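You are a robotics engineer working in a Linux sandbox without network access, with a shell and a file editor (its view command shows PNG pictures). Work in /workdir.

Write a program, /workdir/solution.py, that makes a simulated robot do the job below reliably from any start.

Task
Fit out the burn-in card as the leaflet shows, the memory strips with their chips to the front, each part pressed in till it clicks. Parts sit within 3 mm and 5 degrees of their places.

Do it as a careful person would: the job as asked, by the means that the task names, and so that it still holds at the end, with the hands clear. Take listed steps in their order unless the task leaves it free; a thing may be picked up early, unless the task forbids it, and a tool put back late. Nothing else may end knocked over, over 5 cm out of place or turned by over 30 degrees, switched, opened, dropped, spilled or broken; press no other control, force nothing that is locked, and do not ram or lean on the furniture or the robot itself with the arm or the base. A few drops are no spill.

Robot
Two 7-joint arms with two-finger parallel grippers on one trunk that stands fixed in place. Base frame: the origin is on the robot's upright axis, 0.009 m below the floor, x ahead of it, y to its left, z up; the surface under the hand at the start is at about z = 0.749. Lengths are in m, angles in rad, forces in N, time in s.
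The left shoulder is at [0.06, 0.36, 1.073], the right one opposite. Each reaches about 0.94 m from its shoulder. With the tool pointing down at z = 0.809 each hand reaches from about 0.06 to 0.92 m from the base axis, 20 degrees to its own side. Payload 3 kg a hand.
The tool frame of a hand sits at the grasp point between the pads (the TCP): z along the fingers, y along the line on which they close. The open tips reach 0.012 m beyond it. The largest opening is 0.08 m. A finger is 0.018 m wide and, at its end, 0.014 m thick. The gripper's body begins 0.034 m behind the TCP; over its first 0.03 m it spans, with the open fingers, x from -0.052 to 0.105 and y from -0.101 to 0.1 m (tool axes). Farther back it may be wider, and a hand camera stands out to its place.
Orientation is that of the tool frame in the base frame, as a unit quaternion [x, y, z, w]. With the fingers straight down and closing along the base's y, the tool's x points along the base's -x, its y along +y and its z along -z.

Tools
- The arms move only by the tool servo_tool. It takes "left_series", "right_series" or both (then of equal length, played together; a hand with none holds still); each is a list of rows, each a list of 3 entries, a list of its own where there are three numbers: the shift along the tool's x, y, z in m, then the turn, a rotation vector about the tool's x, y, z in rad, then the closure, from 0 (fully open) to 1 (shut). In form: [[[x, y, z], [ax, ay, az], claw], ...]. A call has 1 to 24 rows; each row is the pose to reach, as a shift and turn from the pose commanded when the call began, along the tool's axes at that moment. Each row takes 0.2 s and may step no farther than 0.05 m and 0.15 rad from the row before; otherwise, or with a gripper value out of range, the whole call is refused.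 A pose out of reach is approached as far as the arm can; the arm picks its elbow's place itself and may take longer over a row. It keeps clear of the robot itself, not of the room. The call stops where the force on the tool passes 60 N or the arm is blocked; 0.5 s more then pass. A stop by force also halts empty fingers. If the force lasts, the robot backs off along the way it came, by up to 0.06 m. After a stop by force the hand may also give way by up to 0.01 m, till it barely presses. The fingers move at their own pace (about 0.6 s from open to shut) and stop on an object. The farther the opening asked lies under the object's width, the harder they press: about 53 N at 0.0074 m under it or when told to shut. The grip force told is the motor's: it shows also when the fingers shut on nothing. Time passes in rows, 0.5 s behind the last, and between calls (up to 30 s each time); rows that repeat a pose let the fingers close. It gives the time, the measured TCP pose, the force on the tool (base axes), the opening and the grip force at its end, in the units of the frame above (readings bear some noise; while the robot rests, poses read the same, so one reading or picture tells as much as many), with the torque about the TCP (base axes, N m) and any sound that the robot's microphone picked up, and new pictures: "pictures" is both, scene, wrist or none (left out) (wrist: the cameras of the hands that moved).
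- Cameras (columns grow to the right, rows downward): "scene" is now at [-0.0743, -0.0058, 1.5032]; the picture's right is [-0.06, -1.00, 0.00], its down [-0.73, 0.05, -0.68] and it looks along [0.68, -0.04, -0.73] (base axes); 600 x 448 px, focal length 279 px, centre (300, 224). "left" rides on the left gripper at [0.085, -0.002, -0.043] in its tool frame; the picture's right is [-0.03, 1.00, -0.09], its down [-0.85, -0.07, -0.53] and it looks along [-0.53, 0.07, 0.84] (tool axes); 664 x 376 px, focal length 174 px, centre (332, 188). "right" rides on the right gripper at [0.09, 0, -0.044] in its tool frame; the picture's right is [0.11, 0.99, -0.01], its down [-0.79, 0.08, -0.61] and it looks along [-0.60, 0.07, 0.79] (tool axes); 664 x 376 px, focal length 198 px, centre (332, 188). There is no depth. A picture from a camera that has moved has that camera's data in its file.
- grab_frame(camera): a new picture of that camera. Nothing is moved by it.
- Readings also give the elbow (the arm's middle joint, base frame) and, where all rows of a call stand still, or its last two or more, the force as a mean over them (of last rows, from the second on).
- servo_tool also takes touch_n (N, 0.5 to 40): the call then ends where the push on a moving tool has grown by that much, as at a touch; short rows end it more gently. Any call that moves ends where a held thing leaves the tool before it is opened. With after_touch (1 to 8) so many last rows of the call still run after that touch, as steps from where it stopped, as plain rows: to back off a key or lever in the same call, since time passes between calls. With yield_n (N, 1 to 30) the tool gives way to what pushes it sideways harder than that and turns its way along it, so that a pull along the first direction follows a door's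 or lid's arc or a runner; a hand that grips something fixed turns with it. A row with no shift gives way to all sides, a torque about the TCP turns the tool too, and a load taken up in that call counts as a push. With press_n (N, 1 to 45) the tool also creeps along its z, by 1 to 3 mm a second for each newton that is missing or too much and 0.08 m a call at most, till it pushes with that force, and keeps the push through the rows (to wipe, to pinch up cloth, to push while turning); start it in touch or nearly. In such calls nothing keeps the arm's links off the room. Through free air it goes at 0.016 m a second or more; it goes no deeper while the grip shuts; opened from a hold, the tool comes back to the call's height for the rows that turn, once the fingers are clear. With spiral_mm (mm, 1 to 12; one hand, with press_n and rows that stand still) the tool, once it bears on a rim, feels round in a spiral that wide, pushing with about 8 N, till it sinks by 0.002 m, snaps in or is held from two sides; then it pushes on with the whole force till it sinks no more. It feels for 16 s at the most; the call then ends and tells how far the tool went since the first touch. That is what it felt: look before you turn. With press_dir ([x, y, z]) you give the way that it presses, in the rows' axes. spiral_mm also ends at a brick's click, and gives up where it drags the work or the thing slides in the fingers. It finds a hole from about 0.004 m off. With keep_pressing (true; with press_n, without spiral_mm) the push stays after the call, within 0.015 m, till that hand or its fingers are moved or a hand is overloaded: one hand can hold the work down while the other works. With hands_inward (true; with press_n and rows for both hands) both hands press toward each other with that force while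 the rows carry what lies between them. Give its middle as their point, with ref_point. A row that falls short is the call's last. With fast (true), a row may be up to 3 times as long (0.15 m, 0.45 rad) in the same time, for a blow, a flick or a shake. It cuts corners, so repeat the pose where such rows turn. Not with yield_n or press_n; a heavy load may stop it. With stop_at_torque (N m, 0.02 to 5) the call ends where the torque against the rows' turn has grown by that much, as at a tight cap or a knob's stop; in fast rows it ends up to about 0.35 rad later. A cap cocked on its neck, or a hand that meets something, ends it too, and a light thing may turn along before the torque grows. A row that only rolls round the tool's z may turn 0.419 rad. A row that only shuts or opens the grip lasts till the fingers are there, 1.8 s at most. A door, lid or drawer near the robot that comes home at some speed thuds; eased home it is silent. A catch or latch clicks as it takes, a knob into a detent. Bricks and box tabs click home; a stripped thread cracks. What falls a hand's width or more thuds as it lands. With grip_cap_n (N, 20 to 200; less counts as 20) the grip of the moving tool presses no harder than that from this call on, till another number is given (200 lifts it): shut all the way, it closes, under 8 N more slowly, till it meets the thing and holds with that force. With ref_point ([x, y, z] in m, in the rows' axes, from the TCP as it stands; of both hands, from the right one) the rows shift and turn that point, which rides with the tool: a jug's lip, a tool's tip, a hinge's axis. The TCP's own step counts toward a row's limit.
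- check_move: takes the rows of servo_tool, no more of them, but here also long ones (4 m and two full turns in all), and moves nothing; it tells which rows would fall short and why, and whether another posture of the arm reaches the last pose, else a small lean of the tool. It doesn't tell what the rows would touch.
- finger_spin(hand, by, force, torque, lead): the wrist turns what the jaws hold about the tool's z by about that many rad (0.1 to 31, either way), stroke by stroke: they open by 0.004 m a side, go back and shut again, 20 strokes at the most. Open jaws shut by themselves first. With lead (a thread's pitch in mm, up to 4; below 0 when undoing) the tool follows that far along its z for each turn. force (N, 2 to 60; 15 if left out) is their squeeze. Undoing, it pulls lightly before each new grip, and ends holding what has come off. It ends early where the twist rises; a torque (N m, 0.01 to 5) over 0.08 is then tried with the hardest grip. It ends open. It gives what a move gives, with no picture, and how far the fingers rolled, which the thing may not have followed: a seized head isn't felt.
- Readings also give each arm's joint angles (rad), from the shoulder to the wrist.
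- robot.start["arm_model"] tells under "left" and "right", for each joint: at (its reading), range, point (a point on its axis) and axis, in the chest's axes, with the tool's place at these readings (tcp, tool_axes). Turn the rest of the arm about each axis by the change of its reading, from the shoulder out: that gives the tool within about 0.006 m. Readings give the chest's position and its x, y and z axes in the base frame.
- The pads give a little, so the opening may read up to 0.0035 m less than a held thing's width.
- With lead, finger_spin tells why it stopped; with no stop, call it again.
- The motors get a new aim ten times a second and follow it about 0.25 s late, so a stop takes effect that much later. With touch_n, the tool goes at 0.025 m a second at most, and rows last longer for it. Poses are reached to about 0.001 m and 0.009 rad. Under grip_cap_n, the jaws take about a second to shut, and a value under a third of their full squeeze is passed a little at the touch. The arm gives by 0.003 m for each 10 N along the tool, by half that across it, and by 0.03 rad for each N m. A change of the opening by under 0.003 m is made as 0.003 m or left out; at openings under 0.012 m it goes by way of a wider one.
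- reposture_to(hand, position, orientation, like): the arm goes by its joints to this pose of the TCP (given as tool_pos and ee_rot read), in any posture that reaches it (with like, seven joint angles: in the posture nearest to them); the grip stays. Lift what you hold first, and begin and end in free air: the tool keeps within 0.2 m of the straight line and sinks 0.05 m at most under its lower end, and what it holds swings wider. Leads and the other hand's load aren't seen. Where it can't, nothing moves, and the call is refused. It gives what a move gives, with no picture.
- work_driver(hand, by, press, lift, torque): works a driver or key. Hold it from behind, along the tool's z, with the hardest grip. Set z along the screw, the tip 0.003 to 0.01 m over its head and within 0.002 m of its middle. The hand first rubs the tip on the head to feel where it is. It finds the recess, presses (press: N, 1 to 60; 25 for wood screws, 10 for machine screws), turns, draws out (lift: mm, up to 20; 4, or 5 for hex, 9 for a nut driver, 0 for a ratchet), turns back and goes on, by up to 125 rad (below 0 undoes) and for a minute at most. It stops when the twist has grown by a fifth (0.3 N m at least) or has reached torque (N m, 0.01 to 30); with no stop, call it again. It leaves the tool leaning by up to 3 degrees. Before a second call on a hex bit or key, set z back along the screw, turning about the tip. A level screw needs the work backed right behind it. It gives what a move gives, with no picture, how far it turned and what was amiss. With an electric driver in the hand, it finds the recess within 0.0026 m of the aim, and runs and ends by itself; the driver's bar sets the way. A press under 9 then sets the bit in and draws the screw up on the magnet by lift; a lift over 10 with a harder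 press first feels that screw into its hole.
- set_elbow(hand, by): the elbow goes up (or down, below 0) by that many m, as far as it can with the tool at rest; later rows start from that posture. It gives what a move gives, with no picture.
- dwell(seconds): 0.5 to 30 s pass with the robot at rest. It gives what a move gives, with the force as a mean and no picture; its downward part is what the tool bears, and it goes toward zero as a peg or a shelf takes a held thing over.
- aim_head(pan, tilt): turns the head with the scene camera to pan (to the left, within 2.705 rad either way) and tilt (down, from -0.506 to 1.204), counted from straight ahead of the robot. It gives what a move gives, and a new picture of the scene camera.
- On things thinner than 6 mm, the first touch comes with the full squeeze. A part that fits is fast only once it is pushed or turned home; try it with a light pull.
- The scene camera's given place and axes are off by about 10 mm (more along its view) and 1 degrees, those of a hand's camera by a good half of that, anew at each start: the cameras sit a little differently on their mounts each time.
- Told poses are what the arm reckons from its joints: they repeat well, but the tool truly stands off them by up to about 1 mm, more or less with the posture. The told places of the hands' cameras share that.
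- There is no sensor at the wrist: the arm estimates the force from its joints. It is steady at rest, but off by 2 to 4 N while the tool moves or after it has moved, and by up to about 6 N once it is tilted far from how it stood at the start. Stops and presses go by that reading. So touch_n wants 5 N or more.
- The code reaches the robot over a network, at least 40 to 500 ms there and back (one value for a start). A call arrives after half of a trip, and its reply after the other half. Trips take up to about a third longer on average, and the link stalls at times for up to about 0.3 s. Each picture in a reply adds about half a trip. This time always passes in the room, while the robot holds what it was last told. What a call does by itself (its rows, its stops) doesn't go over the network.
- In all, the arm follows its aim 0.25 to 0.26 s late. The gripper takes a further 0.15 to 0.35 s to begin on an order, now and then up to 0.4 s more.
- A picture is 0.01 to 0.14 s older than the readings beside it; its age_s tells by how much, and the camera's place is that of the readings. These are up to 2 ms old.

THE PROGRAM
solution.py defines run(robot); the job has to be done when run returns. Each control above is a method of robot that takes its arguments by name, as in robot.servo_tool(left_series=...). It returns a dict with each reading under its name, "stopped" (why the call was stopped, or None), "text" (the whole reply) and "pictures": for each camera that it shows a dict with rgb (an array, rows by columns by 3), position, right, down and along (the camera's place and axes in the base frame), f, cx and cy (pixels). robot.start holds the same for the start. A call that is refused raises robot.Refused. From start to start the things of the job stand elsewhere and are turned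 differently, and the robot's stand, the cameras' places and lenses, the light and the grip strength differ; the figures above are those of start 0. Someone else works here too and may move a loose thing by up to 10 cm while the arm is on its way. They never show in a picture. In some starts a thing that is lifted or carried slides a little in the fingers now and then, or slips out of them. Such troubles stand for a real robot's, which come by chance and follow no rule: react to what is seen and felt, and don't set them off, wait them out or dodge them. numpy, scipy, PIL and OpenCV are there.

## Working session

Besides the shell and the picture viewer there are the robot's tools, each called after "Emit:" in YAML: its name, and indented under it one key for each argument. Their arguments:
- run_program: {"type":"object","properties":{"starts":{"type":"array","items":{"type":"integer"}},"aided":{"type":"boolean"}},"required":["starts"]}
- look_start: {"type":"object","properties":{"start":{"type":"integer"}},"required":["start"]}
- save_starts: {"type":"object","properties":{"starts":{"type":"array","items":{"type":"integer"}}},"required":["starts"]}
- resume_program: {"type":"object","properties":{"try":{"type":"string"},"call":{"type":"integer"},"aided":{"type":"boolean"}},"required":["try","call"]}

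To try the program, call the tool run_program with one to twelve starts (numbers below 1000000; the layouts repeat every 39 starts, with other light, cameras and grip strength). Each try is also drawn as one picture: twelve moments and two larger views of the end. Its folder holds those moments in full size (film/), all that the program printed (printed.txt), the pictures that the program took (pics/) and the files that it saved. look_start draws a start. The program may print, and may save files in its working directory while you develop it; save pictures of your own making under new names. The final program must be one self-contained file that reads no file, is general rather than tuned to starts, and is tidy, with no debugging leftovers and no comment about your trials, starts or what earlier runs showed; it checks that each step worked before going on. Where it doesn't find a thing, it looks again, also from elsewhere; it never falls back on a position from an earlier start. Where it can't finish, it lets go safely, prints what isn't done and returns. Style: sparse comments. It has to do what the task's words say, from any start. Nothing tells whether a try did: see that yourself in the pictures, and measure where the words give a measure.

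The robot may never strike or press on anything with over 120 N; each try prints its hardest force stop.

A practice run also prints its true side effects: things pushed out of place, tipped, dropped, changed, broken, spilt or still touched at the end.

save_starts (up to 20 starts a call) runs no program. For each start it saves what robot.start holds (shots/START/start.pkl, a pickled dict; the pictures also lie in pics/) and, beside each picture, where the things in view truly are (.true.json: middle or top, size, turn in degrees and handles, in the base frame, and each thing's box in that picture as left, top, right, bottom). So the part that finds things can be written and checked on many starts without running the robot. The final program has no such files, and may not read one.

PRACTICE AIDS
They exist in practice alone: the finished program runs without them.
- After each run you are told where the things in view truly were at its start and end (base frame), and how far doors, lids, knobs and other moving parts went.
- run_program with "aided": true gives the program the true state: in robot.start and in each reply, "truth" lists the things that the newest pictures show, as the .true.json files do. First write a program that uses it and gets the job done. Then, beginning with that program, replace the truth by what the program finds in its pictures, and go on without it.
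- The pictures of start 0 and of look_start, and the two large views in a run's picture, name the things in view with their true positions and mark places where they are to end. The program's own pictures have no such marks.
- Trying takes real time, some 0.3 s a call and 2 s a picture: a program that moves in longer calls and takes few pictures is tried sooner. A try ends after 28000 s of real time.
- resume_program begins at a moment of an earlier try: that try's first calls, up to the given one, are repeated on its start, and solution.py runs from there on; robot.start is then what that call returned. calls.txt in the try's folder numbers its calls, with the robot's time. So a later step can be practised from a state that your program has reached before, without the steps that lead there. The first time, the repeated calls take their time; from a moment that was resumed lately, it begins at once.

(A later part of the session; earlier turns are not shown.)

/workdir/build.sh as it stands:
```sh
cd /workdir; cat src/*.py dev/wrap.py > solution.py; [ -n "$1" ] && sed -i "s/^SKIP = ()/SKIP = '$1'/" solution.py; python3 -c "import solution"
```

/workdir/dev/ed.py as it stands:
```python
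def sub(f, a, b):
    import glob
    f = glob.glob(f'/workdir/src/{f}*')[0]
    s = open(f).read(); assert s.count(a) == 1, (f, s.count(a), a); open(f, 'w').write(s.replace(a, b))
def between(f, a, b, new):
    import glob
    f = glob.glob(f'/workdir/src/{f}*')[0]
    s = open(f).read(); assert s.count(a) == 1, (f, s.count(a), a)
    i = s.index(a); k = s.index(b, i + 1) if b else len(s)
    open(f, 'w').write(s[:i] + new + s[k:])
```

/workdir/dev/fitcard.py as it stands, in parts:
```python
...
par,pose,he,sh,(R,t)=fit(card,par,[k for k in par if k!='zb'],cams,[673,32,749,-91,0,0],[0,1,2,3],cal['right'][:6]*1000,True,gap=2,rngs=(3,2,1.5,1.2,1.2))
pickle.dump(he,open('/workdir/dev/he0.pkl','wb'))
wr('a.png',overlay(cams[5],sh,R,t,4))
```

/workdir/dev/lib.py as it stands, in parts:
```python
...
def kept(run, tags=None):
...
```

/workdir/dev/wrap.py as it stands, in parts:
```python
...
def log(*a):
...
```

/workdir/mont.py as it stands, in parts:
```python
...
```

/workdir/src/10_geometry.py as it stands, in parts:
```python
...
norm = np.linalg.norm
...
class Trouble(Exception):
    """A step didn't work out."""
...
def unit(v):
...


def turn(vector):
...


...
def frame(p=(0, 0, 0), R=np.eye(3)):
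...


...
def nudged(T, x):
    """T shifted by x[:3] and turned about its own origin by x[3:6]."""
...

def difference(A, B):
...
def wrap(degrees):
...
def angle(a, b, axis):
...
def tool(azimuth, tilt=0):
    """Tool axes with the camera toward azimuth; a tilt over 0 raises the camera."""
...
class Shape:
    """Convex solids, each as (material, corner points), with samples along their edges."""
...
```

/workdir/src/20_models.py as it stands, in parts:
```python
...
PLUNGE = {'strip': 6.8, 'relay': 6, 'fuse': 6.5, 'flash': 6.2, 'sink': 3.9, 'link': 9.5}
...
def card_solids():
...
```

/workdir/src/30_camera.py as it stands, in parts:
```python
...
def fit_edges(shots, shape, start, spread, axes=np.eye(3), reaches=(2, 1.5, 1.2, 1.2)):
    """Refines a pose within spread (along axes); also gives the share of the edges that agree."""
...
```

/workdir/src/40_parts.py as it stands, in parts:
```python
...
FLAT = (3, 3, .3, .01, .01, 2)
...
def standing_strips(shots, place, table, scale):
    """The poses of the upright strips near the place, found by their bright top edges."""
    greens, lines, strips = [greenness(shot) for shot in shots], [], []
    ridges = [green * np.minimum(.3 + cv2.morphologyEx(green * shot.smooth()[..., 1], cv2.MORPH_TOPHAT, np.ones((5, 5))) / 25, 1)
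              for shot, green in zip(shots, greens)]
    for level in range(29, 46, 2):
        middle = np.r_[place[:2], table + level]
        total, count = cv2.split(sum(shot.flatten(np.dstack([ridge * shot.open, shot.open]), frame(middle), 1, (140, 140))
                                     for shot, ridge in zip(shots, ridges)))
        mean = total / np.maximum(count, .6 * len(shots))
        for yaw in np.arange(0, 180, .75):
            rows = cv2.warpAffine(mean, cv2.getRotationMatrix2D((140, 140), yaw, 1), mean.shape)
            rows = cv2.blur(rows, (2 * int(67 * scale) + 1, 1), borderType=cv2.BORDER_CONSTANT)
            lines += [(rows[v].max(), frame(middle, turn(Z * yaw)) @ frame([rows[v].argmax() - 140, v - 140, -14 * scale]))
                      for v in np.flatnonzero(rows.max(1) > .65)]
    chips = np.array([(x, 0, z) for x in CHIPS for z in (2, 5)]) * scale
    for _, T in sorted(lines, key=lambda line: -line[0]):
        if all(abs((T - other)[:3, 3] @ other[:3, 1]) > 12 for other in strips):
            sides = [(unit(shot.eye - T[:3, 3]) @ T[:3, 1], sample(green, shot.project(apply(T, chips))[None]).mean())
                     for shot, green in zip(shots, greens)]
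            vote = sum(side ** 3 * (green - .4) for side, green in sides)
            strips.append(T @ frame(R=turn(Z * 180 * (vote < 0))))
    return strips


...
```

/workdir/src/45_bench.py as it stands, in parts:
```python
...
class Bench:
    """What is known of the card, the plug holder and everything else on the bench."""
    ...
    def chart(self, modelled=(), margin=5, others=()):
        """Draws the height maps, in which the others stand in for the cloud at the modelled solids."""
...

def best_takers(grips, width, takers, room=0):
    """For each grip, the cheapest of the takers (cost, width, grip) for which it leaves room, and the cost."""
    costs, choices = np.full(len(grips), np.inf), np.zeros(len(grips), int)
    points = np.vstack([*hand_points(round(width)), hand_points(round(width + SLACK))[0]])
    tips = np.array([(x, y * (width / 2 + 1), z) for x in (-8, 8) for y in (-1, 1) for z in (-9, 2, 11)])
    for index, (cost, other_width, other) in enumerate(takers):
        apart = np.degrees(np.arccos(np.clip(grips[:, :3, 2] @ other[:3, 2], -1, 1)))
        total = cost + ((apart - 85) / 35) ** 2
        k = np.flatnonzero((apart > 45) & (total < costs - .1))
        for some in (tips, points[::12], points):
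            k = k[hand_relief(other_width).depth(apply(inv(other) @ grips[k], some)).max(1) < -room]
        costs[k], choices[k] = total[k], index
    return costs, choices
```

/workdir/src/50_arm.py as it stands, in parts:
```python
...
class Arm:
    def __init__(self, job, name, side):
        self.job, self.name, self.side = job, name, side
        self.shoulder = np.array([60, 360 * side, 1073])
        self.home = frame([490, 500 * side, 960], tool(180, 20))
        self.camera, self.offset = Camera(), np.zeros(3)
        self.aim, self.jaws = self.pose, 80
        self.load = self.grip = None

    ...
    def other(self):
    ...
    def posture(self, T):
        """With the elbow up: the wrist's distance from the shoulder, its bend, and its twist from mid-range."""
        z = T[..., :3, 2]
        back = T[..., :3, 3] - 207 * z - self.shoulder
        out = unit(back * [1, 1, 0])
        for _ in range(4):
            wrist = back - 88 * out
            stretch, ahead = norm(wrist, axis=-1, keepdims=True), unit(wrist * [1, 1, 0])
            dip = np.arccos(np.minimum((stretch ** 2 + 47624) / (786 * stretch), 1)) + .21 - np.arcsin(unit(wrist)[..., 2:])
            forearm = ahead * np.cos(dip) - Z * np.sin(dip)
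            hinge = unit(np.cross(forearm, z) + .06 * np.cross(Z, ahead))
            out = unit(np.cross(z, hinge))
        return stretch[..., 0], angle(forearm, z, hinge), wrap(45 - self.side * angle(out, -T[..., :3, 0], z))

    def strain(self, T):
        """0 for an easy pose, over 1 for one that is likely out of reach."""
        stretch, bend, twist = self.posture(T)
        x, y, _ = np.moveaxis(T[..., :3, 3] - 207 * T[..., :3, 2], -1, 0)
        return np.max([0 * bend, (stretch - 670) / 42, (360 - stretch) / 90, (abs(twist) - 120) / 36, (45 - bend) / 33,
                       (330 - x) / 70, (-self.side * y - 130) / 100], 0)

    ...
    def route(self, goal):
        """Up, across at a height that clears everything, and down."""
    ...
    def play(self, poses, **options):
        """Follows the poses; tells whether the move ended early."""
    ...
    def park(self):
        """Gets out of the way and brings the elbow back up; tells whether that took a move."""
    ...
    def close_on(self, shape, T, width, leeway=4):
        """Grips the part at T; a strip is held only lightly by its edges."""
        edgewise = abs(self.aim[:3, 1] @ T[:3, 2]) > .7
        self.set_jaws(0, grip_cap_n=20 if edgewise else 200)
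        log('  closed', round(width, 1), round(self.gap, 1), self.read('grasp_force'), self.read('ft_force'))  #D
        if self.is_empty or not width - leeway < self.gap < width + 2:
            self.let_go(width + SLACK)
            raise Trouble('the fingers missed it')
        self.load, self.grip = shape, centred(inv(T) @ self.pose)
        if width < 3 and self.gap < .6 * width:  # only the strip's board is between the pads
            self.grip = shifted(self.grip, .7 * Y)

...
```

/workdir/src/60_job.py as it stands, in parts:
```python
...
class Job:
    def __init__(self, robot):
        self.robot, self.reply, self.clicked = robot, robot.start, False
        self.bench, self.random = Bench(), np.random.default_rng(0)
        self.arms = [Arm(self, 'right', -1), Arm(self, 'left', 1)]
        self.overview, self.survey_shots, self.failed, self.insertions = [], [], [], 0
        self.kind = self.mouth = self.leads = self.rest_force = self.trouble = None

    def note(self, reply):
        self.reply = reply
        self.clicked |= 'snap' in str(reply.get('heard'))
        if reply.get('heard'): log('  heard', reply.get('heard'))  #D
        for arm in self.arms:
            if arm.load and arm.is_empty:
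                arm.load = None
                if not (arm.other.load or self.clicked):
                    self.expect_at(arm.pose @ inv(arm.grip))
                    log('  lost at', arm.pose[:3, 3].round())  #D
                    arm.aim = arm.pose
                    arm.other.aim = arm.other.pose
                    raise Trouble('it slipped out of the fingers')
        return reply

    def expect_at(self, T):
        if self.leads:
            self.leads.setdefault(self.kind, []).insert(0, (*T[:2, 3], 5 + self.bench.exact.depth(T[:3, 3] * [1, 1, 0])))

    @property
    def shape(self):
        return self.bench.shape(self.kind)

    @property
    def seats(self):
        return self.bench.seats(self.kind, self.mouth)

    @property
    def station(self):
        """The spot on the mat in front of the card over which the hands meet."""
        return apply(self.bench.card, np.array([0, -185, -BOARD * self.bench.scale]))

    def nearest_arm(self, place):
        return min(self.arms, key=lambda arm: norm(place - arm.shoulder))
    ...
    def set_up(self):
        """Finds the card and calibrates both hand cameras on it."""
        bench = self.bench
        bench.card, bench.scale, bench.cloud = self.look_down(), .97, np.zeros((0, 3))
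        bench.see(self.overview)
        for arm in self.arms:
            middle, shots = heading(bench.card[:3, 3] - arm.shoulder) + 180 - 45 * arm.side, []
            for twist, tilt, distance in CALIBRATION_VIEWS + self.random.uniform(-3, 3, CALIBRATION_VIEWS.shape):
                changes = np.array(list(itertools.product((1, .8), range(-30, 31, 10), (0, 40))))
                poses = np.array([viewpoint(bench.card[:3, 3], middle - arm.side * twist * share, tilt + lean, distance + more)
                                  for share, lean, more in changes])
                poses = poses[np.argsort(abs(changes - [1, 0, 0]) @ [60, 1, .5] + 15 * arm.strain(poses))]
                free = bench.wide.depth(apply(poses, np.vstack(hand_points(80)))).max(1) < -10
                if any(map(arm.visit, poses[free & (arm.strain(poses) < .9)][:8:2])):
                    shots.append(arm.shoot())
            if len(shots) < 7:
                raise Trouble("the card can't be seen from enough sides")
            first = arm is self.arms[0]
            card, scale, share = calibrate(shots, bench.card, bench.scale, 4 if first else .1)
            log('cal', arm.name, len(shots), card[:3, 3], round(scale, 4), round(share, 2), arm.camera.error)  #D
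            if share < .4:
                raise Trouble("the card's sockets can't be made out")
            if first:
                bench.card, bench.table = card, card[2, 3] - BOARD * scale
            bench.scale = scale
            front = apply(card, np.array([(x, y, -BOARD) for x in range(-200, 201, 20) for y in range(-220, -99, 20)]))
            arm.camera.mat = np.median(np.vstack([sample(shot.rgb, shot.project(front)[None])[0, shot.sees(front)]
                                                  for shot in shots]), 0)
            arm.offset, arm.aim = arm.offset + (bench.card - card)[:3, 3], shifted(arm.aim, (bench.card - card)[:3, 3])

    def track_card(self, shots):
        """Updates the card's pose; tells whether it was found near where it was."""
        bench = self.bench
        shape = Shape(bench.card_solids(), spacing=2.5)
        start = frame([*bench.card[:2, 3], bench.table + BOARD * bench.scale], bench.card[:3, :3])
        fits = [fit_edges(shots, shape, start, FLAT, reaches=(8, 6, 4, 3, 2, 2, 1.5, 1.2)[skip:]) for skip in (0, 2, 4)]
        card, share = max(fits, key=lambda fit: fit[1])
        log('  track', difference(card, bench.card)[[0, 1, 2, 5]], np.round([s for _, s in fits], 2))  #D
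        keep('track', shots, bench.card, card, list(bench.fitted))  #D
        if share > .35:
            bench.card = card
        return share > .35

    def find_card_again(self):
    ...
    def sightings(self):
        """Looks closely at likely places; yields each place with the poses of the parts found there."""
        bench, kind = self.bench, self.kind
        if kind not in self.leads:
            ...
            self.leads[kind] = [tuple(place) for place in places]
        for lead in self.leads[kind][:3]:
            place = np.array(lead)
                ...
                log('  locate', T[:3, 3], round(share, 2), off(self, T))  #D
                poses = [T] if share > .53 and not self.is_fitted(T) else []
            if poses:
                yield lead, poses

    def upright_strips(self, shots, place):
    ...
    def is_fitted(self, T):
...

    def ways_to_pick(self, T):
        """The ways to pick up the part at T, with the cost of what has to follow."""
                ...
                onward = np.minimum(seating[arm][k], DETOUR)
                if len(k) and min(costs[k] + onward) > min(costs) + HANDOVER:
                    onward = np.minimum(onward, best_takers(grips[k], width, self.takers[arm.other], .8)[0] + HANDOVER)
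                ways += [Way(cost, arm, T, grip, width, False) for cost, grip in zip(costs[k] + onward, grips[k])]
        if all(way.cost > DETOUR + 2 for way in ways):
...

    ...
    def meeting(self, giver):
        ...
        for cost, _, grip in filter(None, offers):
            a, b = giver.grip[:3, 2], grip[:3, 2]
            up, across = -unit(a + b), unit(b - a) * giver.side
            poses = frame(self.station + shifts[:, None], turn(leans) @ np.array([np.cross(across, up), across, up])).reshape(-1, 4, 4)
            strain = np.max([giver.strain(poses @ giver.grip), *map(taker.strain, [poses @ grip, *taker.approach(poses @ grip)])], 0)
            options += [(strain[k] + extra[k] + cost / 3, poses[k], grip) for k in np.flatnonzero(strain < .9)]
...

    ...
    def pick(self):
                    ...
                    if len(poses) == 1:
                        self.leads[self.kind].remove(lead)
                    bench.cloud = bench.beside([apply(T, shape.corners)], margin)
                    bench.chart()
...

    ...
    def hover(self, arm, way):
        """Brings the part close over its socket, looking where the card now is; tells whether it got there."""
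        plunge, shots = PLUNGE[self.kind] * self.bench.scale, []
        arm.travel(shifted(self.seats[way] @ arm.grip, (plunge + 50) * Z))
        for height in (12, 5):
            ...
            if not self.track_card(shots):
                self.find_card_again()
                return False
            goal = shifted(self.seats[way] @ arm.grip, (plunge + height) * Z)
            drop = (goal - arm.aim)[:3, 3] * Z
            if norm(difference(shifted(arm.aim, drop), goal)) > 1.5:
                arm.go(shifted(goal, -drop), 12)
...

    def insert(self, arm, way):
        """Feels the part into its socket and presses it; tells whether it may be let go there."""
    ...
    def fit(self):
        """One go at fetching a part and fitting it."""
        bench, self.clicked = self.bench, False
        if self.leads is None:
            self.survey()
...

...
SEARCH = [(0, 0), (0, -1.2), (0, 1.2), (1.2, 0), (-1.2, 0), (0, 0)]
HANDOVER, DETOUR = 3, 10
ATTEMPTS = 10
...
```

```bash
cd /workdir && cat > /tmp/e.py <<'E'
import sys; sys.path.insert(0,'/workdir/dev')
from ed import *
# arm
sub('50', """        self.home = frame([490, 500 * side, 960], tool(180, 20))
""", "")
sub('50', '''    @property
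    def pose(self):''', '''    @property
    def home(self):
        """Where the hand waits: aside, or low over the mat while it holds something."""
        return frame(self.job.station + 110 * Z if self.load else [490, 500 * self.side, 960], tool(180, 20))

    @property
    def pose(self):''')
sub('50', """the wrist's distance from the shoulder, its bend, and its twist from mid-range.""", """the wrist's distance from the shoulder, its bend and twist, and the forearm's roll.""")
sub('50', """        return stretch[..., 0], angle(forearm, z, hinge), wrap(45 - self.side * angle(out, -T[..., :3, 0], z))
""", """        twist = wrap(45 - self.side * angle(out, -T[..., :3, 0], z))
        return stretch[..., 0], angle(forearm, z, hinge), twist, angle(np.cross(Z, ahead), hinge, forearm)
""")
sub('50', "stretch, bend, twist = self.posture(T)", "stretch, bend, twist, roll = self.posture(T)")
sub('50', "(330 - x) / 70,", "(abs(roll) - 100) / 35, (330 - x) / 70,")
sub('50', """            return False
        if self.play(self.route(self.home)):""", """            return False
        if self.load:
            self.other.park()
        if self.play(self.route(self.home)):""")
sub('50', "edgewise = abs(self.aim[:3, 1] @ T[:3, 2]) > .7", "edgewise = self.job.kind == 'strip' and abs(self.aim[:3, 1] @ T[:3, 2]) > .7")
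sub('40', "range(29, 46, 2)", "range(29, 52, 2)")
sub('45', '''def best_takers(''', '''def facing(a, b, side):
    """The part's axes such that a hand along its a comes from above on that side, and one along its b from the other."""
    up, across = -unit(a + b), unit(b - a) * side
    return np.stack([np.cross(across, up), across, up], -2)


def best_takers(''')
sub('60', """            a, b = giver.grip[:3, 2], grip[:3, 2]
            up, across = -unit(a + b), unit(b - a) * giver.side
            poses = frame(self.station + shifts[:, None], turn(leans) @ np.array([np.cross(across, up), across, up])).reshape(-1, 4, 4)
""", """            axes = facing(giver.grip[:3, 2], grip[:3, 2], giver.side)
            poses = frame(self.station + shifts[:, None], turn(leans) @ axes).reshape(-1, 4, 4)
""")
sub('60', """                if len(k) and min(costs[k] + onward) > min(costs) + HANDOVER:
                    onward = np.minimum(onward, best_takers(grips[k], width, self.takers[arm.other], .8)[0] + HANDOVER)
""", """                if len(k) and self.takers[arm.other] and min(costs[k] + onward) > min(costs) + HANDOVER:
                    onward = np.minimum(onward, self.handing_costs(arm, grips[k], width))
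""")
sub('60', '''    def ways_to_pick(self, T):''', '''    def handing_costs(self, giver, grips, width):
        takers = self.takers[giver.other]
        costs, choices = best_takers(grips, width, takers, .8)
        axes = facing(grips[:, :3, 2], np.array([takers[k][2][:3, 2] for k in choices]), giver.side)
        return HANDOVER + costs + np.minimum(giver.strain(frame(self.station + 70 * Z, axes) @ grips), 1.5) ** 2

    def ways_to_pick(self, T):''')
sub('60', "HANDOVER, DETOUR = 3, 10", "HANDOVER, DETOUR = 3, 11")
# loss
sub('60', """        self.clicked |= 'snap' in str(reply.get('heard'))
""", """        self.clicked |= self.rest_force is not None and 'snap' in str(reply.get('heard'))
""")
sub('60', """        plunge, shots = PLUNGE[self.kind] * self.bench.scale, []
""", """        plunge, shots, self.rest_force = PLUNGE[self.kind] * self.bench.scale, [], None
""")
sub('60', """        bench, self.clicked = self.bench, False
        if self.leads is None:""", """        bench, self.clicked, self.rest_force = self.bench, False, None
        if self.card_lost:
            self.find_card_again()
        if self.leads is None:""")
sub('60', """                self.find_card_again()
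                return False
            goal""", """                raise Trouble('the card was moved')
            goal""")
sub('60', """        if share > .35:
            bench.card = card
        return share > .35
""", """        self.card_lost = share < (.26 if norm(difference(card, bench.card)) < 3 else .35)
        if not self.card_lost:
            bench.card = card
        return not self.card_lost
""")
sub('60', "self.robot, self.reply, self.clicked = robot, robot.start, False", "self.robot, self.reply, self.clicked, self.card_lost = robot, robot.start, False, False")
sub('60', """            raise Trouble("the card's sockets can't be made out")
        bench.chart()

    def survey""", """            raise Trouble("the card's sockets can't be made out")
        self.leads = None

    def survey""")
# leads
sub('60', "for lead in self.leads[kind][:3]:", "for lead in list(self.leads[kind]):")
sub('60', """                poses = [T] if share > .53 and not self.is_fitted(T) else []
            if poses:
                yield lead, poses
""", """                poses = [T] if share > .52 and not self.is_fitted(T) else []
            if poses:
                yield lead, poses
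            else:
                self.leads[kind].remove(lead)
""")
sub('60', """                        self.leads[self.kind].remove(lead)
""", """                        self.leads[self.kind].sort(key=lambda other: other == lead)
""")
E
python3 /tmp/e.py && ./build.sh; grep -h "  track" runs/0[12]*/log.txt | awk '{print $NF}' | tr -d ']' | sort -n | head -20 | tr '\n' ' '; cat dev/lib.py
```

```text
0.1 0.11 0.13 0.14 0.14 0.18 0.19 0.19 0.19 0.2 0.2 0.2 0.21 0.21 0.21 0.23 0.23 0.23 0.24 0.24 import sys, glob, pickle, time, os
os.environ['OMP_NUM_THREADS'] = os.environ['OPENBLAS_NUM_THREADS'] = '1'
sys.path.insert(0, '/workdir')
from mont import grid, up, wr
for _f in sorted(glob.glob('/workdir/src/*.py')): exec(compile(open(_f).read(), _f, 'exec'))
np.set_printoptions(suppress=True, precision=2, linewidth=200)
def load(run):
    if isinstance(run, int): run = [r for r in sorted(glob.glob(f'/workdir/runs/*_start{run}')) if os.path.exists(r + '/data.pkl')][-1]
    d = pickle.load(open(run + '/data.pkl', 'rb'))
    files = sorted((f for f in glob.glob(run + '/pics/*.png') if not os.path.basename(f).startswith('000_')), key=lambda f: int(os.path.basename(f).split('_')[0]))
    cams = {k: Camera() for k in ('left', 'right')}
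    for k in cams: cams[k].error = d['err'][k]
    if os.path.exists(run + '/cal.pkl'):
        d['cal'] = pickle.load(open(run + '/cal.pkl', 'rb'))
        for k in cams: cams[k].error, cams[k].gain = d['cal'][k][2:]
        d['card'], d['scale'] = d['cal']['right'][0], (d['cal']['right'][1] + d['cal']['left'][1]) / 2
    d['table'] = d['card'][2, 3] - BOARD * d['scale']
    shots = []
    for f, l in zip(files, d['log']):
        s = Shot(dict(l['pic'], rgb=cv2.imread(f)[..., ::-1].copy()), cams[l['arm']], np.eye(4))
        h=hand_solids(l['gap']); s.cover([apply(l['hand'],q) for q in h[:1]+h[-4:]])
        s.tag, s.arm, s.truth, s.q = l['tag'], l['arm'], l.get('truth'), l.get('q')
        shots.append(s)
    d['shots'], d['cams'], d['run'] = shots, cams, run
    front=apply(d['card'],np.array([(x,y,-BOARD) for x in range(-200,201,20) for y in range(-220,-99,20)]))
    for k in cams:
        cams[k].mat=np.median(np.vstack([sample(s.rgb,s.project(front)[None])[0][s.sees(front)] for s in shots if s.arm==k and s.tag=='cal']),0)
    return d
def overlay(shot, shape, T, s=4, pad=8, gamma=.7, colour=(255, 0, 255), more=()):
    u = shot.project(apply(T, shape.corners))
    a = np.maximum(u.min(0).astype(int) - pad, 0); b = u.max(0).astype(int) + pad
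    crop = shot.rgb[a[1]:b[1], a[0]:b[0]]
    if not crop.size: return np.zeros((8, 8, 3), np.uint8)
    im = up((255 * (crop / 255.) ** gamma).astype(np.uint8), s)
    for sh, TT, col in [(shape, T, colour)] + list(more):
        if col is None: continue
        k = sh.visible_edges(apply(inv(TT), shot.eye))
        for q in (shot.project(apply(TT, sh.edge[k])) - a + .5) * s - .5: cv2.circle(im, (int(q[0] * 8), int(q[1] * 8)), 7, col, -1, cv2.LINE_AA, 3)
    return im
ALL = (0, 1, 2, 3, 6, 9, 10, 12, 14, 15, 17, 18, 50)
KIND = {'flash carrier': 'flash', 'heat sink': 'sink', 'orange relay': 'relay', 'blade fuse': 'fuse', 'bias link': 'link', 'memory strip': 'strip', 'memory strip holder': 'rack', 'plug holder': 'holder'}
def groups(d):
    g = {}
    for s in d['shots']:
        if isinstance(s.tag, tuple): g.setdefault(s.tag[1], []).append(s)
    return sorted([(KIND[v[0].tag[0]], np.array(v[0].tag[2]) * 1000, v) for v in g.values()], key=lambda e: e[0])
def crop(s, p, half, z):
    u = s.project(np.array(p, float))
    return up(cv2.getRectSubPix(s.rgb, (2 * half, 2 * half), (round(u[0]) + .5, round(u[1]) + .5)), z)
cv2.setNumThreads(1)
def pmap(f, xs):
    from multiprocessing import Pool
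    return Pool(2).map(f, xs, 1)
def kept(run, tags=None):
    if isinstance(run, int): run = [r for r in sorted(glob.glob(f'/workdir/runs/*_start{run}')) if os.path.exists(r + '/kept.pkl')][-1]
    scale, K = pickle.load(open(run + '/kept.pkl', 'rb'))
    files = sorted((f for f in glob.glob(run + '/pics/*.png') if not os.path.basename(f).startswith('000_')), key=lambda f: int(os.path.basename(f).split('_')[0]))
    out = []
    for tag, shots, a, line in K:
        if tags and tag not in tags: continue
        S = []
        for e in shots:
            s = Shot.__new__(Shot); s.__dict__.update(e); s.camera = Camera(); s.camera.__dict__.update(e['camera'])
            s.rgb = cv2.imread(files[e['n']])[..., ::-1].copy(); s.open = cv2.imdecode(e['open'], 0); S.append(s)
        out.append((S, *a))
    return scale, outbash: ./build.sh: Permission denied
```

```bash
cd /workdir && bash build.sh; cat > /tmp/t.py <<'E'
import sys; sys.path.insert(0,'/workdir/dev')
from lib import *
import re
v=[]
for f in glob.glob('runs/0[12]*/log.txt'):
    for l in open(f):
        m=re.match(r'  track \[(.*?)\] \[(.*?)\]',l)
        if m: v.append((max(map(float,m[2].split())),f[5:15],m[1]))
print(len(v),sorted(v)[:10])
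scale,K=kept(2,['track'])
b=Bench(); b.scale=scale; rng=np.random.default_rng(0); out=[]
for shots,c0,card,fitted in K[::2]:
    b.fitted=fitted; shape=Shape(b.card_solids(),spacing=2.5)
    for d in (12,25,50,90):
        a=rng.uniform(0,6.3)
        start=nudged(card,np.r_[d*np.cos(a),d*np.sin(a),0,0,0,rng.normal(0,3)])
        fits=[fit_edges(shots, shape, start, FLAT, reaches=(8, 6, 4, 3, 2, 2, 1.5, 1.2)[skip:]) for skip in (0, 2, 4)]
        T,s=max(fits,key=lambda f:f[1]); out.append((d,round(norm(difference(T,card))),round(norm(difference(T,start))),round(float(s),2)))
print(out)
E
python3 /tmp/t.py
```

```text
466 [(0.1, '020_start3', '-0.09 0.14 -0.19 -0.49'), (0.19, '020_start3', '-0.5 0.5 -0. -0.37'), (0.19, '020_start3', '-0.86 0.61 -0.06 0.12'), (0.2, '020_start3', '-0.34 0.62 -0.12 -0.37'), (0.2, '020_start3', '-0.69 0.66 -0.12 -0.18'), (0.21, '020_start3', '-0.38 0.49 -0.09 -0.35'), (0.21, '020_start3', '-0.52 0.73 -0.15 -0.37'), (0.21, '020_start3', '1.34 -0.48 -0.1 -0.1'), (0.23, '020_start3', '0.32 0.29 -0.09 0.15'), (0.24, '020_start3', '-1.1 0.46 -0.32 0.26')]
[(12, 12, 1, 0.13), (25, 24, 1, 0.19), (50, 53, 4, 0.18), (90, 91, 2, 0.17), (12, 12, 1, 0.13), (25, 25, 1, 0.19), (50, 48, 3, 0.1), (90, 90, 2, 0.16), (12, 11, 2, 0.15), (25, 25, 2, 0.13), (50, 51, 3, 0.08), (90, 89, 1, 0.11), (12, 12, 0, 0.14), (25, 25, 0, 0.16), (50, 51, 1, 0.18), (90, 89, 1, 0.12), (12, 10, 2, 0.21), (25, 24, 4, 0.25), (50, 49, 1, 0.16), (90, 89, 1, 0.05), (12, 13, 0, 0.16), (25, 26, 2, 0.17), (50, 50, 1, 0.18), (90, 93, 4, 0.13), (12, 11, 3, 0.24), (25, 26, 0, 0.22), (50, 50, 3, 0.13), (90, 89, 2, 0.13), (12, 12, 0, 0.2), (25, 27, 2, 0.21), (50, 49, 2, 0.16), (90, 90, 1, 0.11), (12, 12, 0, 0.23), (25, 23, 2, 0.22), (50, 51, 2, 0.14), (90, 87, 3, 0.1), (12, 12, 1, 0.15), (25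, 25, 0, 0.13), (50, 50, 1, 0.14), (90, 90, 0, 0.1), (12, 14, 1, 0.16), (25, 25, 1, 0.15), (50, 50, 2, 0.11), (90, 91, 1, 0.09), (12, 13, 1, 0.1), (25, 26, 1, 0.15), (50, 50, 0, 0.13), (90, 89, 3, 0.13)]
```

```bash
cd /workdir && python3 - <<'E'
import sys; sys.path.insert(0,'/workdir/dev')
from ed import *
sub('60', "share < (.26 if norm(difference(card, bench.card)) < 3 else .35)", "share < .29")
E
bash build.sh
```

```text
(no output)
```

Emit:
run_program:
  starts: [6,7,8,9,10,11]
  aided: true

```text
start 6: the program ran to its end; ended at 2249 s after 1441 calls; force stops 0; side effects: none; picture: runs/023_start6/film.png
truly, at the start (base frame, m): memory strip middle [0.719, 0.22, 0.761], turned -158.0 degrees; memory strip middle [0.728, 0.199, 0.761], turned -158.0 degrees; memory strip middle [0.736, 0.177, 0.761], turned -158.0 degrees; memory strip middle [0.745, 0.155, 0.761], turned -158.0 degrees; flash carrier middle [0.863, -0.011, 0.751], turned -128.0 degrees; flash carrier middle [0.815, -0.305, 0.751], turned 8.0 degrees; heat sink middle [0.708, -0.3, 0.751], turned -3.0 degrees; orange relay middle [0.53, -0.14, 0.748], turned 37.0 degrees; blade fuse middle [0.87, -0.088, 0.742], turned 180.0 degrees; blade fuse middle [0.84, -0.165, 0.749], turned 142.0 degrees; bias link middle [0.76, -0.307, 0.745], turned -13.0 degrees; bias link middle [0.546, -0.071, 0.745], turned 107.0 degrees; scorched contact block middle [0.7, -0.367, 0.754], turned -84.0 degrees; spare part pad middle [0.7, -0.367, 0.743], turned -84.0 degrees; plug holder middle [0.741, -0.194, 0.748], turned -90.0 degrees; socket thumb nut middle [0.686, -0.503, 0.803], turned -31.0 degrees
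truly, at the end (base frame, m): memory strip middle [0.775, 0.02, 0.772], turned -84.0 degrees; memory strip middle [0.751, 0.018, 0.771], turned -84.0 degrees; memory strip middle [0.702, 0.013, 0.771], turned -84.0 degrees; memory strip middle [0.726, 0.015, 0.771], turned -84.0 degrees; flash carrier middle [0.656, 0.012, 0.767], turned 96.0 degrees; flash carrier middle [0.651, 0.061, 0.767], turned 96.0 degrees; heat sink middle [0.372, -0.037, 0.754], turned 112.0 degrees; orange relay middle [0.776, -0.083, 0.77], turned 96.0 degrees; blade fuse middle [0.739, -0.087, 0.765], turned 95.0 degrees; blade fuse middle [0.713, -0.09, 0.765], turned 96.0 degrees; bias link middle [0.681, -0.087, 0.767], turned -84.0 degrees; bias link middle [0.655, -0.089, 0.769], turned -84.0 degrees; fixture plate middle [0.607, 0.521, 0.797], turned -105.0 degrees; socket thumb nut middle [0.686, -0.503, 0.803], turned -31.0 degrees; pressure plate middle [0.718, -0.522, 0.791], turned -31.0 degrees; guide frame middle [0.718, -0.522, 0.777], turned -31.0 degrees
fitted 11 calls 1441 pics 407 cpu 168 ['it has to be laid in the open first', 'it has to be laid in the open first', 'it has to be laid in the open first', 'it slipped out of the fingers', "it wasn't found where a hand can take it", "it wasn't found where a hand can take it", "it wasn't found where a hand can take it", 'it slipped out of the fingers']

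start 7: the program ran to its end; ended at 1638 s after 1060 calls; force stops 1, the hardest at 60 N; side effects: none; picture: runs/023_start7/film.png
truly, at the start (base frame, m): memory strip middle [0.675, 0.274, 0.756], turned -25.0 degrees; memory strip middle [0.665, 0.254, 0.756], turned -25.0 degrees; memory strip middle [0.656, 0.233, 0.756], turned -25.0 degrees; memory strip middle [0.646, 0.212, 0.756], turned -25.0 degrees; flash carrier middle [0.59, -0.186, 0.746], turned -144.0 degrees; flash carrier middle [0.543, -0.034, 0.746], turned -57.0 degrees; heat sink middle [0.845, -0.02, 0.746], turned -6.0 degrees; orange relay middle [0.816, -0.259, 0.743], turned -38.0 degrees; blade fuse middle [0.853, 0.154, 0.737], turned -82.0 degrees; blade fuse middle [0.498, -0.142, 0.737], turned 59.0 degrees; bias link middle [0.808, -0.083, 0.74], turned 88.0 degrees; bias link middle [0.658, -0.237, 0.74], turned 177.0 degrees; memory strip holder middle [0.661, 0.244, 0.743], turned -115.0 degrees; scorched contact block middle [0.573, -0.306, 0.75], turned -64.0 degrees; spare part pad middle [0.573, -0.306, 0.739]; cube sensor middle [0.75, 0.343, 0.752], turned -123.0 degrees
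truly, at the end (base frame, m): memory strip middle [0.779, 0.055, 0.766], turned -100.0 degrees; memory strip middle [0.755, 0.059, 0.766], turned -100.0 degrees; memory strip middle [0.709, 0.068, 0.766], turned -100.0 degrees; memory strip middle [0.732, 0.064, 0.765], turned -100.0 degrees; flash carrier middle [0.666, 0.079, 0.761], turned 80.0 degrees; flash carrier middle [0.675, 0.126, 0.761], turned -100.0 degrees; heat sink middle [0.658, 0.033, 0.761], turned 80.0 degrees; orange relay middle [0.752, -0.041, 0.764], turned 80.0 degrees; blade fuse middle [0.691, -0.03, 0.759], turned 80.0 degrees; blade fuse middle [0.717, -0.035, 0.759], turned 80.0 degrees; bias link middle [0.663, -0.019, 0.762], turned 80.0 degrees; bias link middle [0.637, -0.015, 0.762], turned 80.0 degrees; socket thumb nut middle [0.638, -0.447, 0.798], turned -141.0 degrees; pressure plate middle [0.667, -0.423, 0.786], turned -141.0 degrees; guide frame middle [0.667, -0.423, 0.772], turned -141.0 degrees; socket thumb nut middle [0.697, -0.399, 0.798], turned -141.0 degrees
fitted 12 calls 1060 pics 276 cpu 129 ['it has to be laid in the open first', 'it was moved', "it wasn't found where a hand can take it", "it can't be fitted as it is held"]

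start 8: the program ran to its end; ended at 1514 s after 909 calls; force stops 0; side effects: none; picture: runs/023_start8/film.png
truly, at the start (base frame, m): memory strip middle [0.709, 0.254, 0.76], turned -171.0 degrees; memory strip middle [0.713, 0.231, 0.76], turned -171.0 degrees; memory strip middle [0.717, 0.207, 0.76], turned -171.0 degrees; memory strip middle [0.721, 0.184, 0.76], turned -171.0 degrees; flash carrier middle [0.42, 0.057, 0.75], turned 51.0 degrees; flash carrier middle [0.763, -0.217, 0.75], turned 18.0 degrees; heat sink middle [0.451, -0.158, 0.75], turned 168.0 degrees; orange relay middle [0.491, -0.114, 0.747], turned 116.0 degrees; blade fuse middle [0.494, -0.024, 0.741], turned 178.0 degrees; blade fuse middle [0.672, -0.275, 0.741], turned 63.0 degrees; bias link middle [0.773, -0.046, 0.744], turned -160.0 degrees; bias link middle [0.753, -0.292, 0.744], turned 119.0 degrees; spacer sleeve middle [0.716, 0.328, 0.781], turned -96.0 degrees; clamp thumb nut middle [0.655, 0.334, 0.755], turned -96.0 degrees; spacer sleeve middle [0.722, 0.384, 0.781], turned -96.0 degrees; cube sensor middle [0.595, 0.342, 0.756], turned -96.0 degrees
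truly, at the end (base frame, m): memory strip middle [0.635, 0.044, 0.77], turned -104.0 degrees; memory strip middle [0.659, 0.038, 0.77], turned -104.0 degrees; memory strip middle [0.683, 0.032, 0.77], turned -104.0 degrees; memory strip middle [0.707, 0.026, 0.77], turned -104.0 degrees; flash carrier middle [0.42, 0.057, 0.75], turned 51.0 degrees; flash carrier middle [0.763, -0.217, 0.75], turned 18.0 degrees; heat sink middle [0.451, -0.158, 0.75], turned 168.0 degrees; orange relay middle [0.672, -0.072, 0.769], turned 76.0 degrees; blade fuse middle [0.602, -0.04, 0.755], turned 136.0 degrees; bias link middle [0.773, -0.046, 0.744], turned -160.0 degrees; bias link middle [0.753, -0.292, 0.744], turned 119.0 degrees; socket thumb nut middle [0.549, -0.508, 0.805], turned -84.0 degrees; socket thumb nut middle [0.54, -0.429, 0.805], turned -84.0 degrees; pressure plate middle [0.544, -0.468, 0.792], turned -84.0 degrees; guide frame middle [0.544, -0.468, 0.777], turned -84.0 degrees; socket board middle [0.544, -0.468, 0.771], turned -84.0 degrees
fitted 5 calls 909 pics 243 cpu 92 ['it slipped out of the fingers', 'something is in the way of the fingers', 'something is in the way of the fingers', 'something is in the way of the fingers', 'something is in the way of the fingers', 'it slipped out of the fingers', "it wasn't found where a hand can take it", "it can't be fitted as it is held"]

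start 9: the program ran to its end; ended at 3205 s after 2061 calls; force stops 0; side effects: none; picture: runs/023_start9/film.png
truly, at the start (base frame, m): memory strip middle [0.672, 0.262, 0.754], turned 20.0 degrees; memory strip middle [0.693, 0.237, 0.754], turned 21.0 degrees; memory strip middle [0.701, 0.215, 0.754], turned 21.0 degrees; memory strip middle [0.71, 0.193, 0.754], turned 21.0 degrees; flash carrier middle [0.653, -0.164, 0.749], turned -23.0 degrees; flash carrier middle [0.488, -0.054, 0.743], turned 94.0 degrees; heat sink middle [0.878, -0.201, 0.743], turned 113.0 degrees; orange relay middle [0.576, -0.11, 0.74], turned 25.0 degrees; blade fuse middle [0.737, -0.23, 0.734], turned -59.0 degrees; blade fuse middle [0.579, -0.276, 0.734], turned 162.0 degrees; bias link middle [0.671, -0.225, 0.739], turned -123.0 degrees; bias link middle [0.846, 0.025, 0.737], turned 35.0 degrees; spacer sleeve middle [0.675, 0.333, 0.775], turned -87.0 degrees; memory strip holder middle [0.697, 0.227, 0.74], turned -69.0 degrees; clamp thumb nut middle [0.613, 0.328, 0.747], turned -87.0 degrees; spacer sleeve middle [0.672, 0.388, 0.775], turned -87.0 degrees
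truly, at the end (base frame, m): memory strip middle [0.69, 0.061, 0.763], turned -76.0 degrees; memory strip middle [0.714, 0.068, 0.763], turned -76.0 degrees; memory strip middle [0.738, 0.074, 0.763], turned -76.0 degrees; memory strip middle [0.762, 0.08, 0.764], turned -76.0 degrees; flash carrier middle [0.645, 0.054, 0.759], turned 104.0 degrees; flash carrier middle [0.633, 0.102, 0.759], turned 104.0 degrees; heat sink middle [0.85, -0.084, 0.746], turned -79.0 degrees; orange relay middle [0.779, -0.023, 0.762], turned -76.0 degrees; blade fuse middle [0.743, -0.033, 0.757], turned -76.0 degrees; blade fuse middle [0.717, -0.039, 0.757], turned -76.0 degrees; bias link middle [0.685, -0.041, 0.76], turned 104.0 degrees; bias link middle [0.846, 0.025, 0.737], turned 35.0 degrees; fixture plate middle [0.488, 0.55, 0.786], turned -48.0 degrees; clamp thumb nut middle [0.61, 0.386, 0.747], turned -87.0 degrees; clamp bar middle [0.65, 0.549, 0.741], turned -83.0 degrees; spacer sleeve middle [0.672, 0.388, 0.775], turned -87.0 degrees
fitted 10 calls 2061 pics 605 cpu 228 ['something is in the way of the fingers', 'it slipped out of the fingers', 'it slipped out of the fingers', "it wasn't found where a hand can take it", 'it slipped out of the fingers', "it wasn't found where a hand can take it", 'it slipped out of the fingers', "it wasn't found where a hand can take it"]

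start 10: the program ran to its end; ended at 1690 s after 849 calls; force stops 0; side effects: none; picture: runs/023_start10/film.png
truly, at the start (base frame, m): memory strip middle [0.64, 0.42, 0.755], turned -152.0 degrees; memory strip middle [0.651, 0.399, 0.755], turned -152.0 degrees; memory strip middle [0.663, 0.378, 0.755], turned -152.0 degrees; memory strip middle [0.674, 0.357, 0.755], turned -152.0 degrees; flash carrier middle [0.454, 0.157, 0.744], turned 54.0 degrees; flash carrier middle [0.799, -0.132, 0.744], turned -162.0 degrees; heat sink middle [0.762, 0.189, 0.744], turned 163.0 degrees; orange relay middle [0.751, 0.004, 0.741], turned 11.0 degrees; blade fuse middle [0.727, -0.115, 0.74], turned 56.0 degrees; blade fuse middle [0.481, -0.013, 0.736], turned -165.0 degrees; bias link middle [0.655, 0.024, 0.738], turned -63.0 degrees; bias link middle [0.507, -0.052, 0.741], turned -157.0 degrees; plug holder middle [0.628, -0.077, 0.741], turned -79.0 degrees; cube sensor middle [0.508, 0.447, 0.751], turned -71.0 degrees; scorched contact block middle [0.608, -0.207, 0.748], turned -101.0 degrees; burn-in card middle [0.605, 0.158, 0.75], turned -70.0 degrees
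truly, at the end (base frame, m): memory strip middle [0.591, 0.177, 0.764], turned -69.0 degrees; memory strip middle [0.615, 0.186, 0.765], turned -69.0 degrees; memory strip middle [0.638, 0.195, 0.765], turned -69.0 degrees; memory strip middle [0.661, 0.203, 0.764], turned -69.0 degrees; flash carrier middle [0.547, 0.164, 0.76], turned 111.0 degrees; flash carrier middle [0.529, 0.211, 0.76], turned -69.0 degrees; heat sink middle [0.564, 0.118, 0.76], turned 111.0 degrees; orange relay middle [0.689, 0.102, 0.763], turned -69.0 degrees; blade fuse middle [0.629, 0.079, 0.758], turned 111.0 degrees; blade fuse middle [0.654, 0.089, 0.758], turned 111.0 degrees; bias link middle [0.572, 0.064, 0.761], turned 111.0 degrees; bias link middle [0.598, 0.074, 0.761], turned 111.0 degrees; clamp thumb nut middle [0.546, 0.519, 0.748], turned -71.0 degrees; spacer sleeve middle [0.605, 0.538, 0.776], turned -71.0 degrees; clamp thumb nut middle [0.565, 0.465, 0.748], turned -71.0 degrees; spacer sleeve middle [0.623, 0.485, 0.776], turned -71.0 degrees
fitted 12 calls 849 pics 207 cpu 113 ['it has to be laid in the open first']

start 11: the program ran to its end; ended at 1843 s after 1153 calls; force stops 1, the hardest at 60 N; side effects: none; picture: runs/023_start11/film.png
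truly, at the start (base frame, m): memory strip middle [0.692, 0.255, 0.77], turned -166.0 degrees; memory strip middle [0.698, 0.232, 0.77], turned -166.0 degrees; memory strip middle [0.703, 0.209, 0.77], turned -166.0 degrees; memory strip middle [0.725, 0.182, 0.77], turned -167.0 degrees; flash carrier middle [0.779, -0.225, 0.76], turned -166.0 degrees; flash carrier middle [0.571, 0.019, 0.76], turned 144.0 degrees; heat sink middle [0.701, -0.131, 0.766], turned -172.0 degrees; orange relay middle [0.662, -0.235, 0.76], turned 0.0 degrees; blade fuse middle [0.817, -0.282, 0.751], turned 163.0 degrees; blade fuse middle [0.902, -0.146, 0.751], turned -49.0 degrees; bias link middle [0.651, -0.133, 0.761], turned -167.0 degrees; bias link middle [0.53, -0.13, 0.753], turned -69.0 degrees; spacer sleeve middle [0.674, 0.348, 0.788], turned -76.0 degrees; clamp thumb nut middle [0.618, 0.333, 0.763], turned -76.0 degrees; cube sensor middle [0.564, 0.321, 0.765], turned -76.0 degrees; spacer sleeve middle [0.662, 0.398, 0.788], turned -76.0 degrees
truly, at the end (base frame, m): memory strip middle [0.698, 0.036, 0.78], turned -77.0 degrees; memory strip middle [0.722, 0.042, 0.78], turned -77.0 degrees; memory strip middle [0.747, 0.047, 0.781], turned -77.0 degrees; memory strip middle [0.771, 0.053, 0.78], turned -77.0 degrees; flash carrier middle [0.641, 0.078, 0.776], turned -77.0 degrees; flash carrier middle [0.652, 0.03, 0.776], turned -77.0 degrees; heat sink middle [0.663, -0.019, 0.776], turned -77.0 degrees; bias link middle [0.663, -0.073, 0.777], turned 103.0 degrees; fixture plate middle [0.536, 0.535, 0.802], turned -37.0 degrees; clamp thumb nut middle [0.605, 0.385, 0.763], turned -76.0 degrees; spacer sleeve middle [0.662, 0.398, 0.788], turned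 -76.0 degrees; peg board middle [0.612, 0.359, 0.759], turned -76.0 degrees; clamp bar middle [0.681, 0.547, 0.757], turned -77.0 degrees; clamp thumb nut middle [0.618, 0.333, 0.763], turned -76.0 degrees; spacer sleeve middle [0.674, 0.348, 0.788], turned -76.0 degrees; comb block middle [0.723, 0.628, 0.763], turned 103.0 degrees
fitted 12 calls 1153 pics 295 cpu 131 ['it has to be laid in the open first', 'it slipped out of the fingers', 'it slipped out of the fingers', "it wasn't found where a hand can take it"]
```

```bash
cd /workdir && cat > dev/seg.sh <<'E'
# usage: seg.sh start from-pattern lines
r=$(ls -d /workdir/runs/*_start$1 | tail -1); echo "== $r"
grep -v "push\|track\|^holder\|reposture\|   ->\|^  strip\|  change\|  down\|  confirm\|  taker" $r/log.txt | grep -m1 -A${3:-40} "$2" | cut -c1-${4:-150}
E
bash dev/seg.sh 6 "^sink" 40
```

```text
== /workdir/runs/023_start6
sink (24, -52, 5.9) t 1163.5
leads [([709.0, -303.0], 0.66), ([676.0, -224.0], 0.24), ([708.0, -231.0], 0.23), ([915.0, -0.0], 0.41), ([927.0, -107.0], 0.4)]
  locate [708.11 -300.59 752.77] 0.7 off [-0.1 0.6 -1.8] yaw -1 tilt 0/0
  pick right 1.4 w 28 tilt 0 grip [0. 0. 8.] off [-0.1 0.6 -1.8] yaw -1 tilt 0/0
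  closed 27.6 26.9 23.0 [-0.7 -1.1 0.9]
  seat cost [inf 1.]
  touch (0, 0) [0.6 -0. 2.1 -0.1 -0.2 -0.1] [-1.5 -0.9 4.] off [-0.5 0.8 -1.3] yaw 0 tilt 0/0
  pressed False [0.5 0.3 -2.6 -0.1 -0.1 -0.1]
  heard thud
  lost at [527. -26. 861.]
TROUBLE it slipped out of the fingers
sink (24, -52, 5.9) t 1256.6
  locate [528.17 -37.01 765.03] 0.05 off [-156.2 0. -11.] yaw 26 tilt 90/137
  locate [928.35 -6.82 759.95] 0.42 off [-556.4 -30.2 -6.] yaw 26 tilt 90/90
  locate [936. -99.62 756.42] 0.39 off [-564. 62.6 -2.4] yaw 13 tilt 90/104
  locate [725.61 -302.65 775.73] 0.15 off [-353.6 265.6 -21.7] yaw -41 tilt 90/87
TROUBLE it wasn't found where a hand can take it
sink (24, -52, 5.9) t 1380.8
leads [([673.0, -224.0], 0.25), ([718.0, -226.0], 0.22), ([702.0, 144.0], 0.33), ([922.0, 5.0], 0.48), ([900.0, 172.0], 0.35)]
  locate [909.51 162.99 752.58] 0.36 off [-537.5 -200. 1.4] yaw 14 tilt 90/66
  locate [709.87 153.08 752.5] 0.25 off [-337.9 -190.1 1.5] yaw 88 tilt 90/0
TROUBLE it wasn't found where a hand can take it
sink (24, -52, 5.9) t 1541.3
leads [([721.0, -224.0], 0.25), ([675.0, -224.0], 0.23), ([939.0, -112.0], 0.38), ([715.0, 151.0], 0.37), ([625.0, -64.0], 0.28)]
  locate [948.13 -122.58 764.82] 0.39 off [-576.1 85.6 -10.8] yaw 14 tilt 90/16
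  locate [713.25 155.74 756.75] 0.24 off [-341.2 -192.7 -2.8] yaw -90 tilt 90/26
TROUBLE it wasn't found where a hand can take it
link (77, -36, 9.5) t 1702.6
leads [([551.0, -70.0], 0.78), ([759.0, -313.0], 0.82), ([929.0, -15.0], 0.27), ([698.0, -346.0], 0.08), ([692.0, -347.0], 0.07)]
  locate [759.42 -312.35 744.63] 0.81 off [-0.4 0.8 0.4] yaw -0 tilt 90/90
  pick right 7.1 w 29 tilt 0 grip [0. -8. -10.] off [-0.4 0.8 0.4] yaw -0 tilt 90/90
  closed 28.5 27.8 23.0 [-0.3 -0.2 1.3]
  seat cost [inf inf]
  meeting [0. 0. 55.] [2.9, None, None, None, None, None] [0. 2.52 14.28] [0. -0.17 -0.98]
  offer right [1.7 0.2 0.7 -0.2 1.3 -0.3] 0.87 off [-0.4 -1. -0.8] yaw -1 tilt 40/39
  closed 28.5 27.8 22.9 [2.9 -1.7 -0.1]
  seat cost [3.28 1.42]
  touch (0, 0) [0.4 0. 2.2 0.1 -0.2 0.1] [2.9 -0.7 3.4] off [0.3 -0. -0.3] yaw 0 tilt 1/0
  heard snap
  pressed True [-0. 0.1 0.1 0.1 -0.2 -0.1]
  fitted off [-0.3 0. -1.1] yaw 0 tilt 1/0
```

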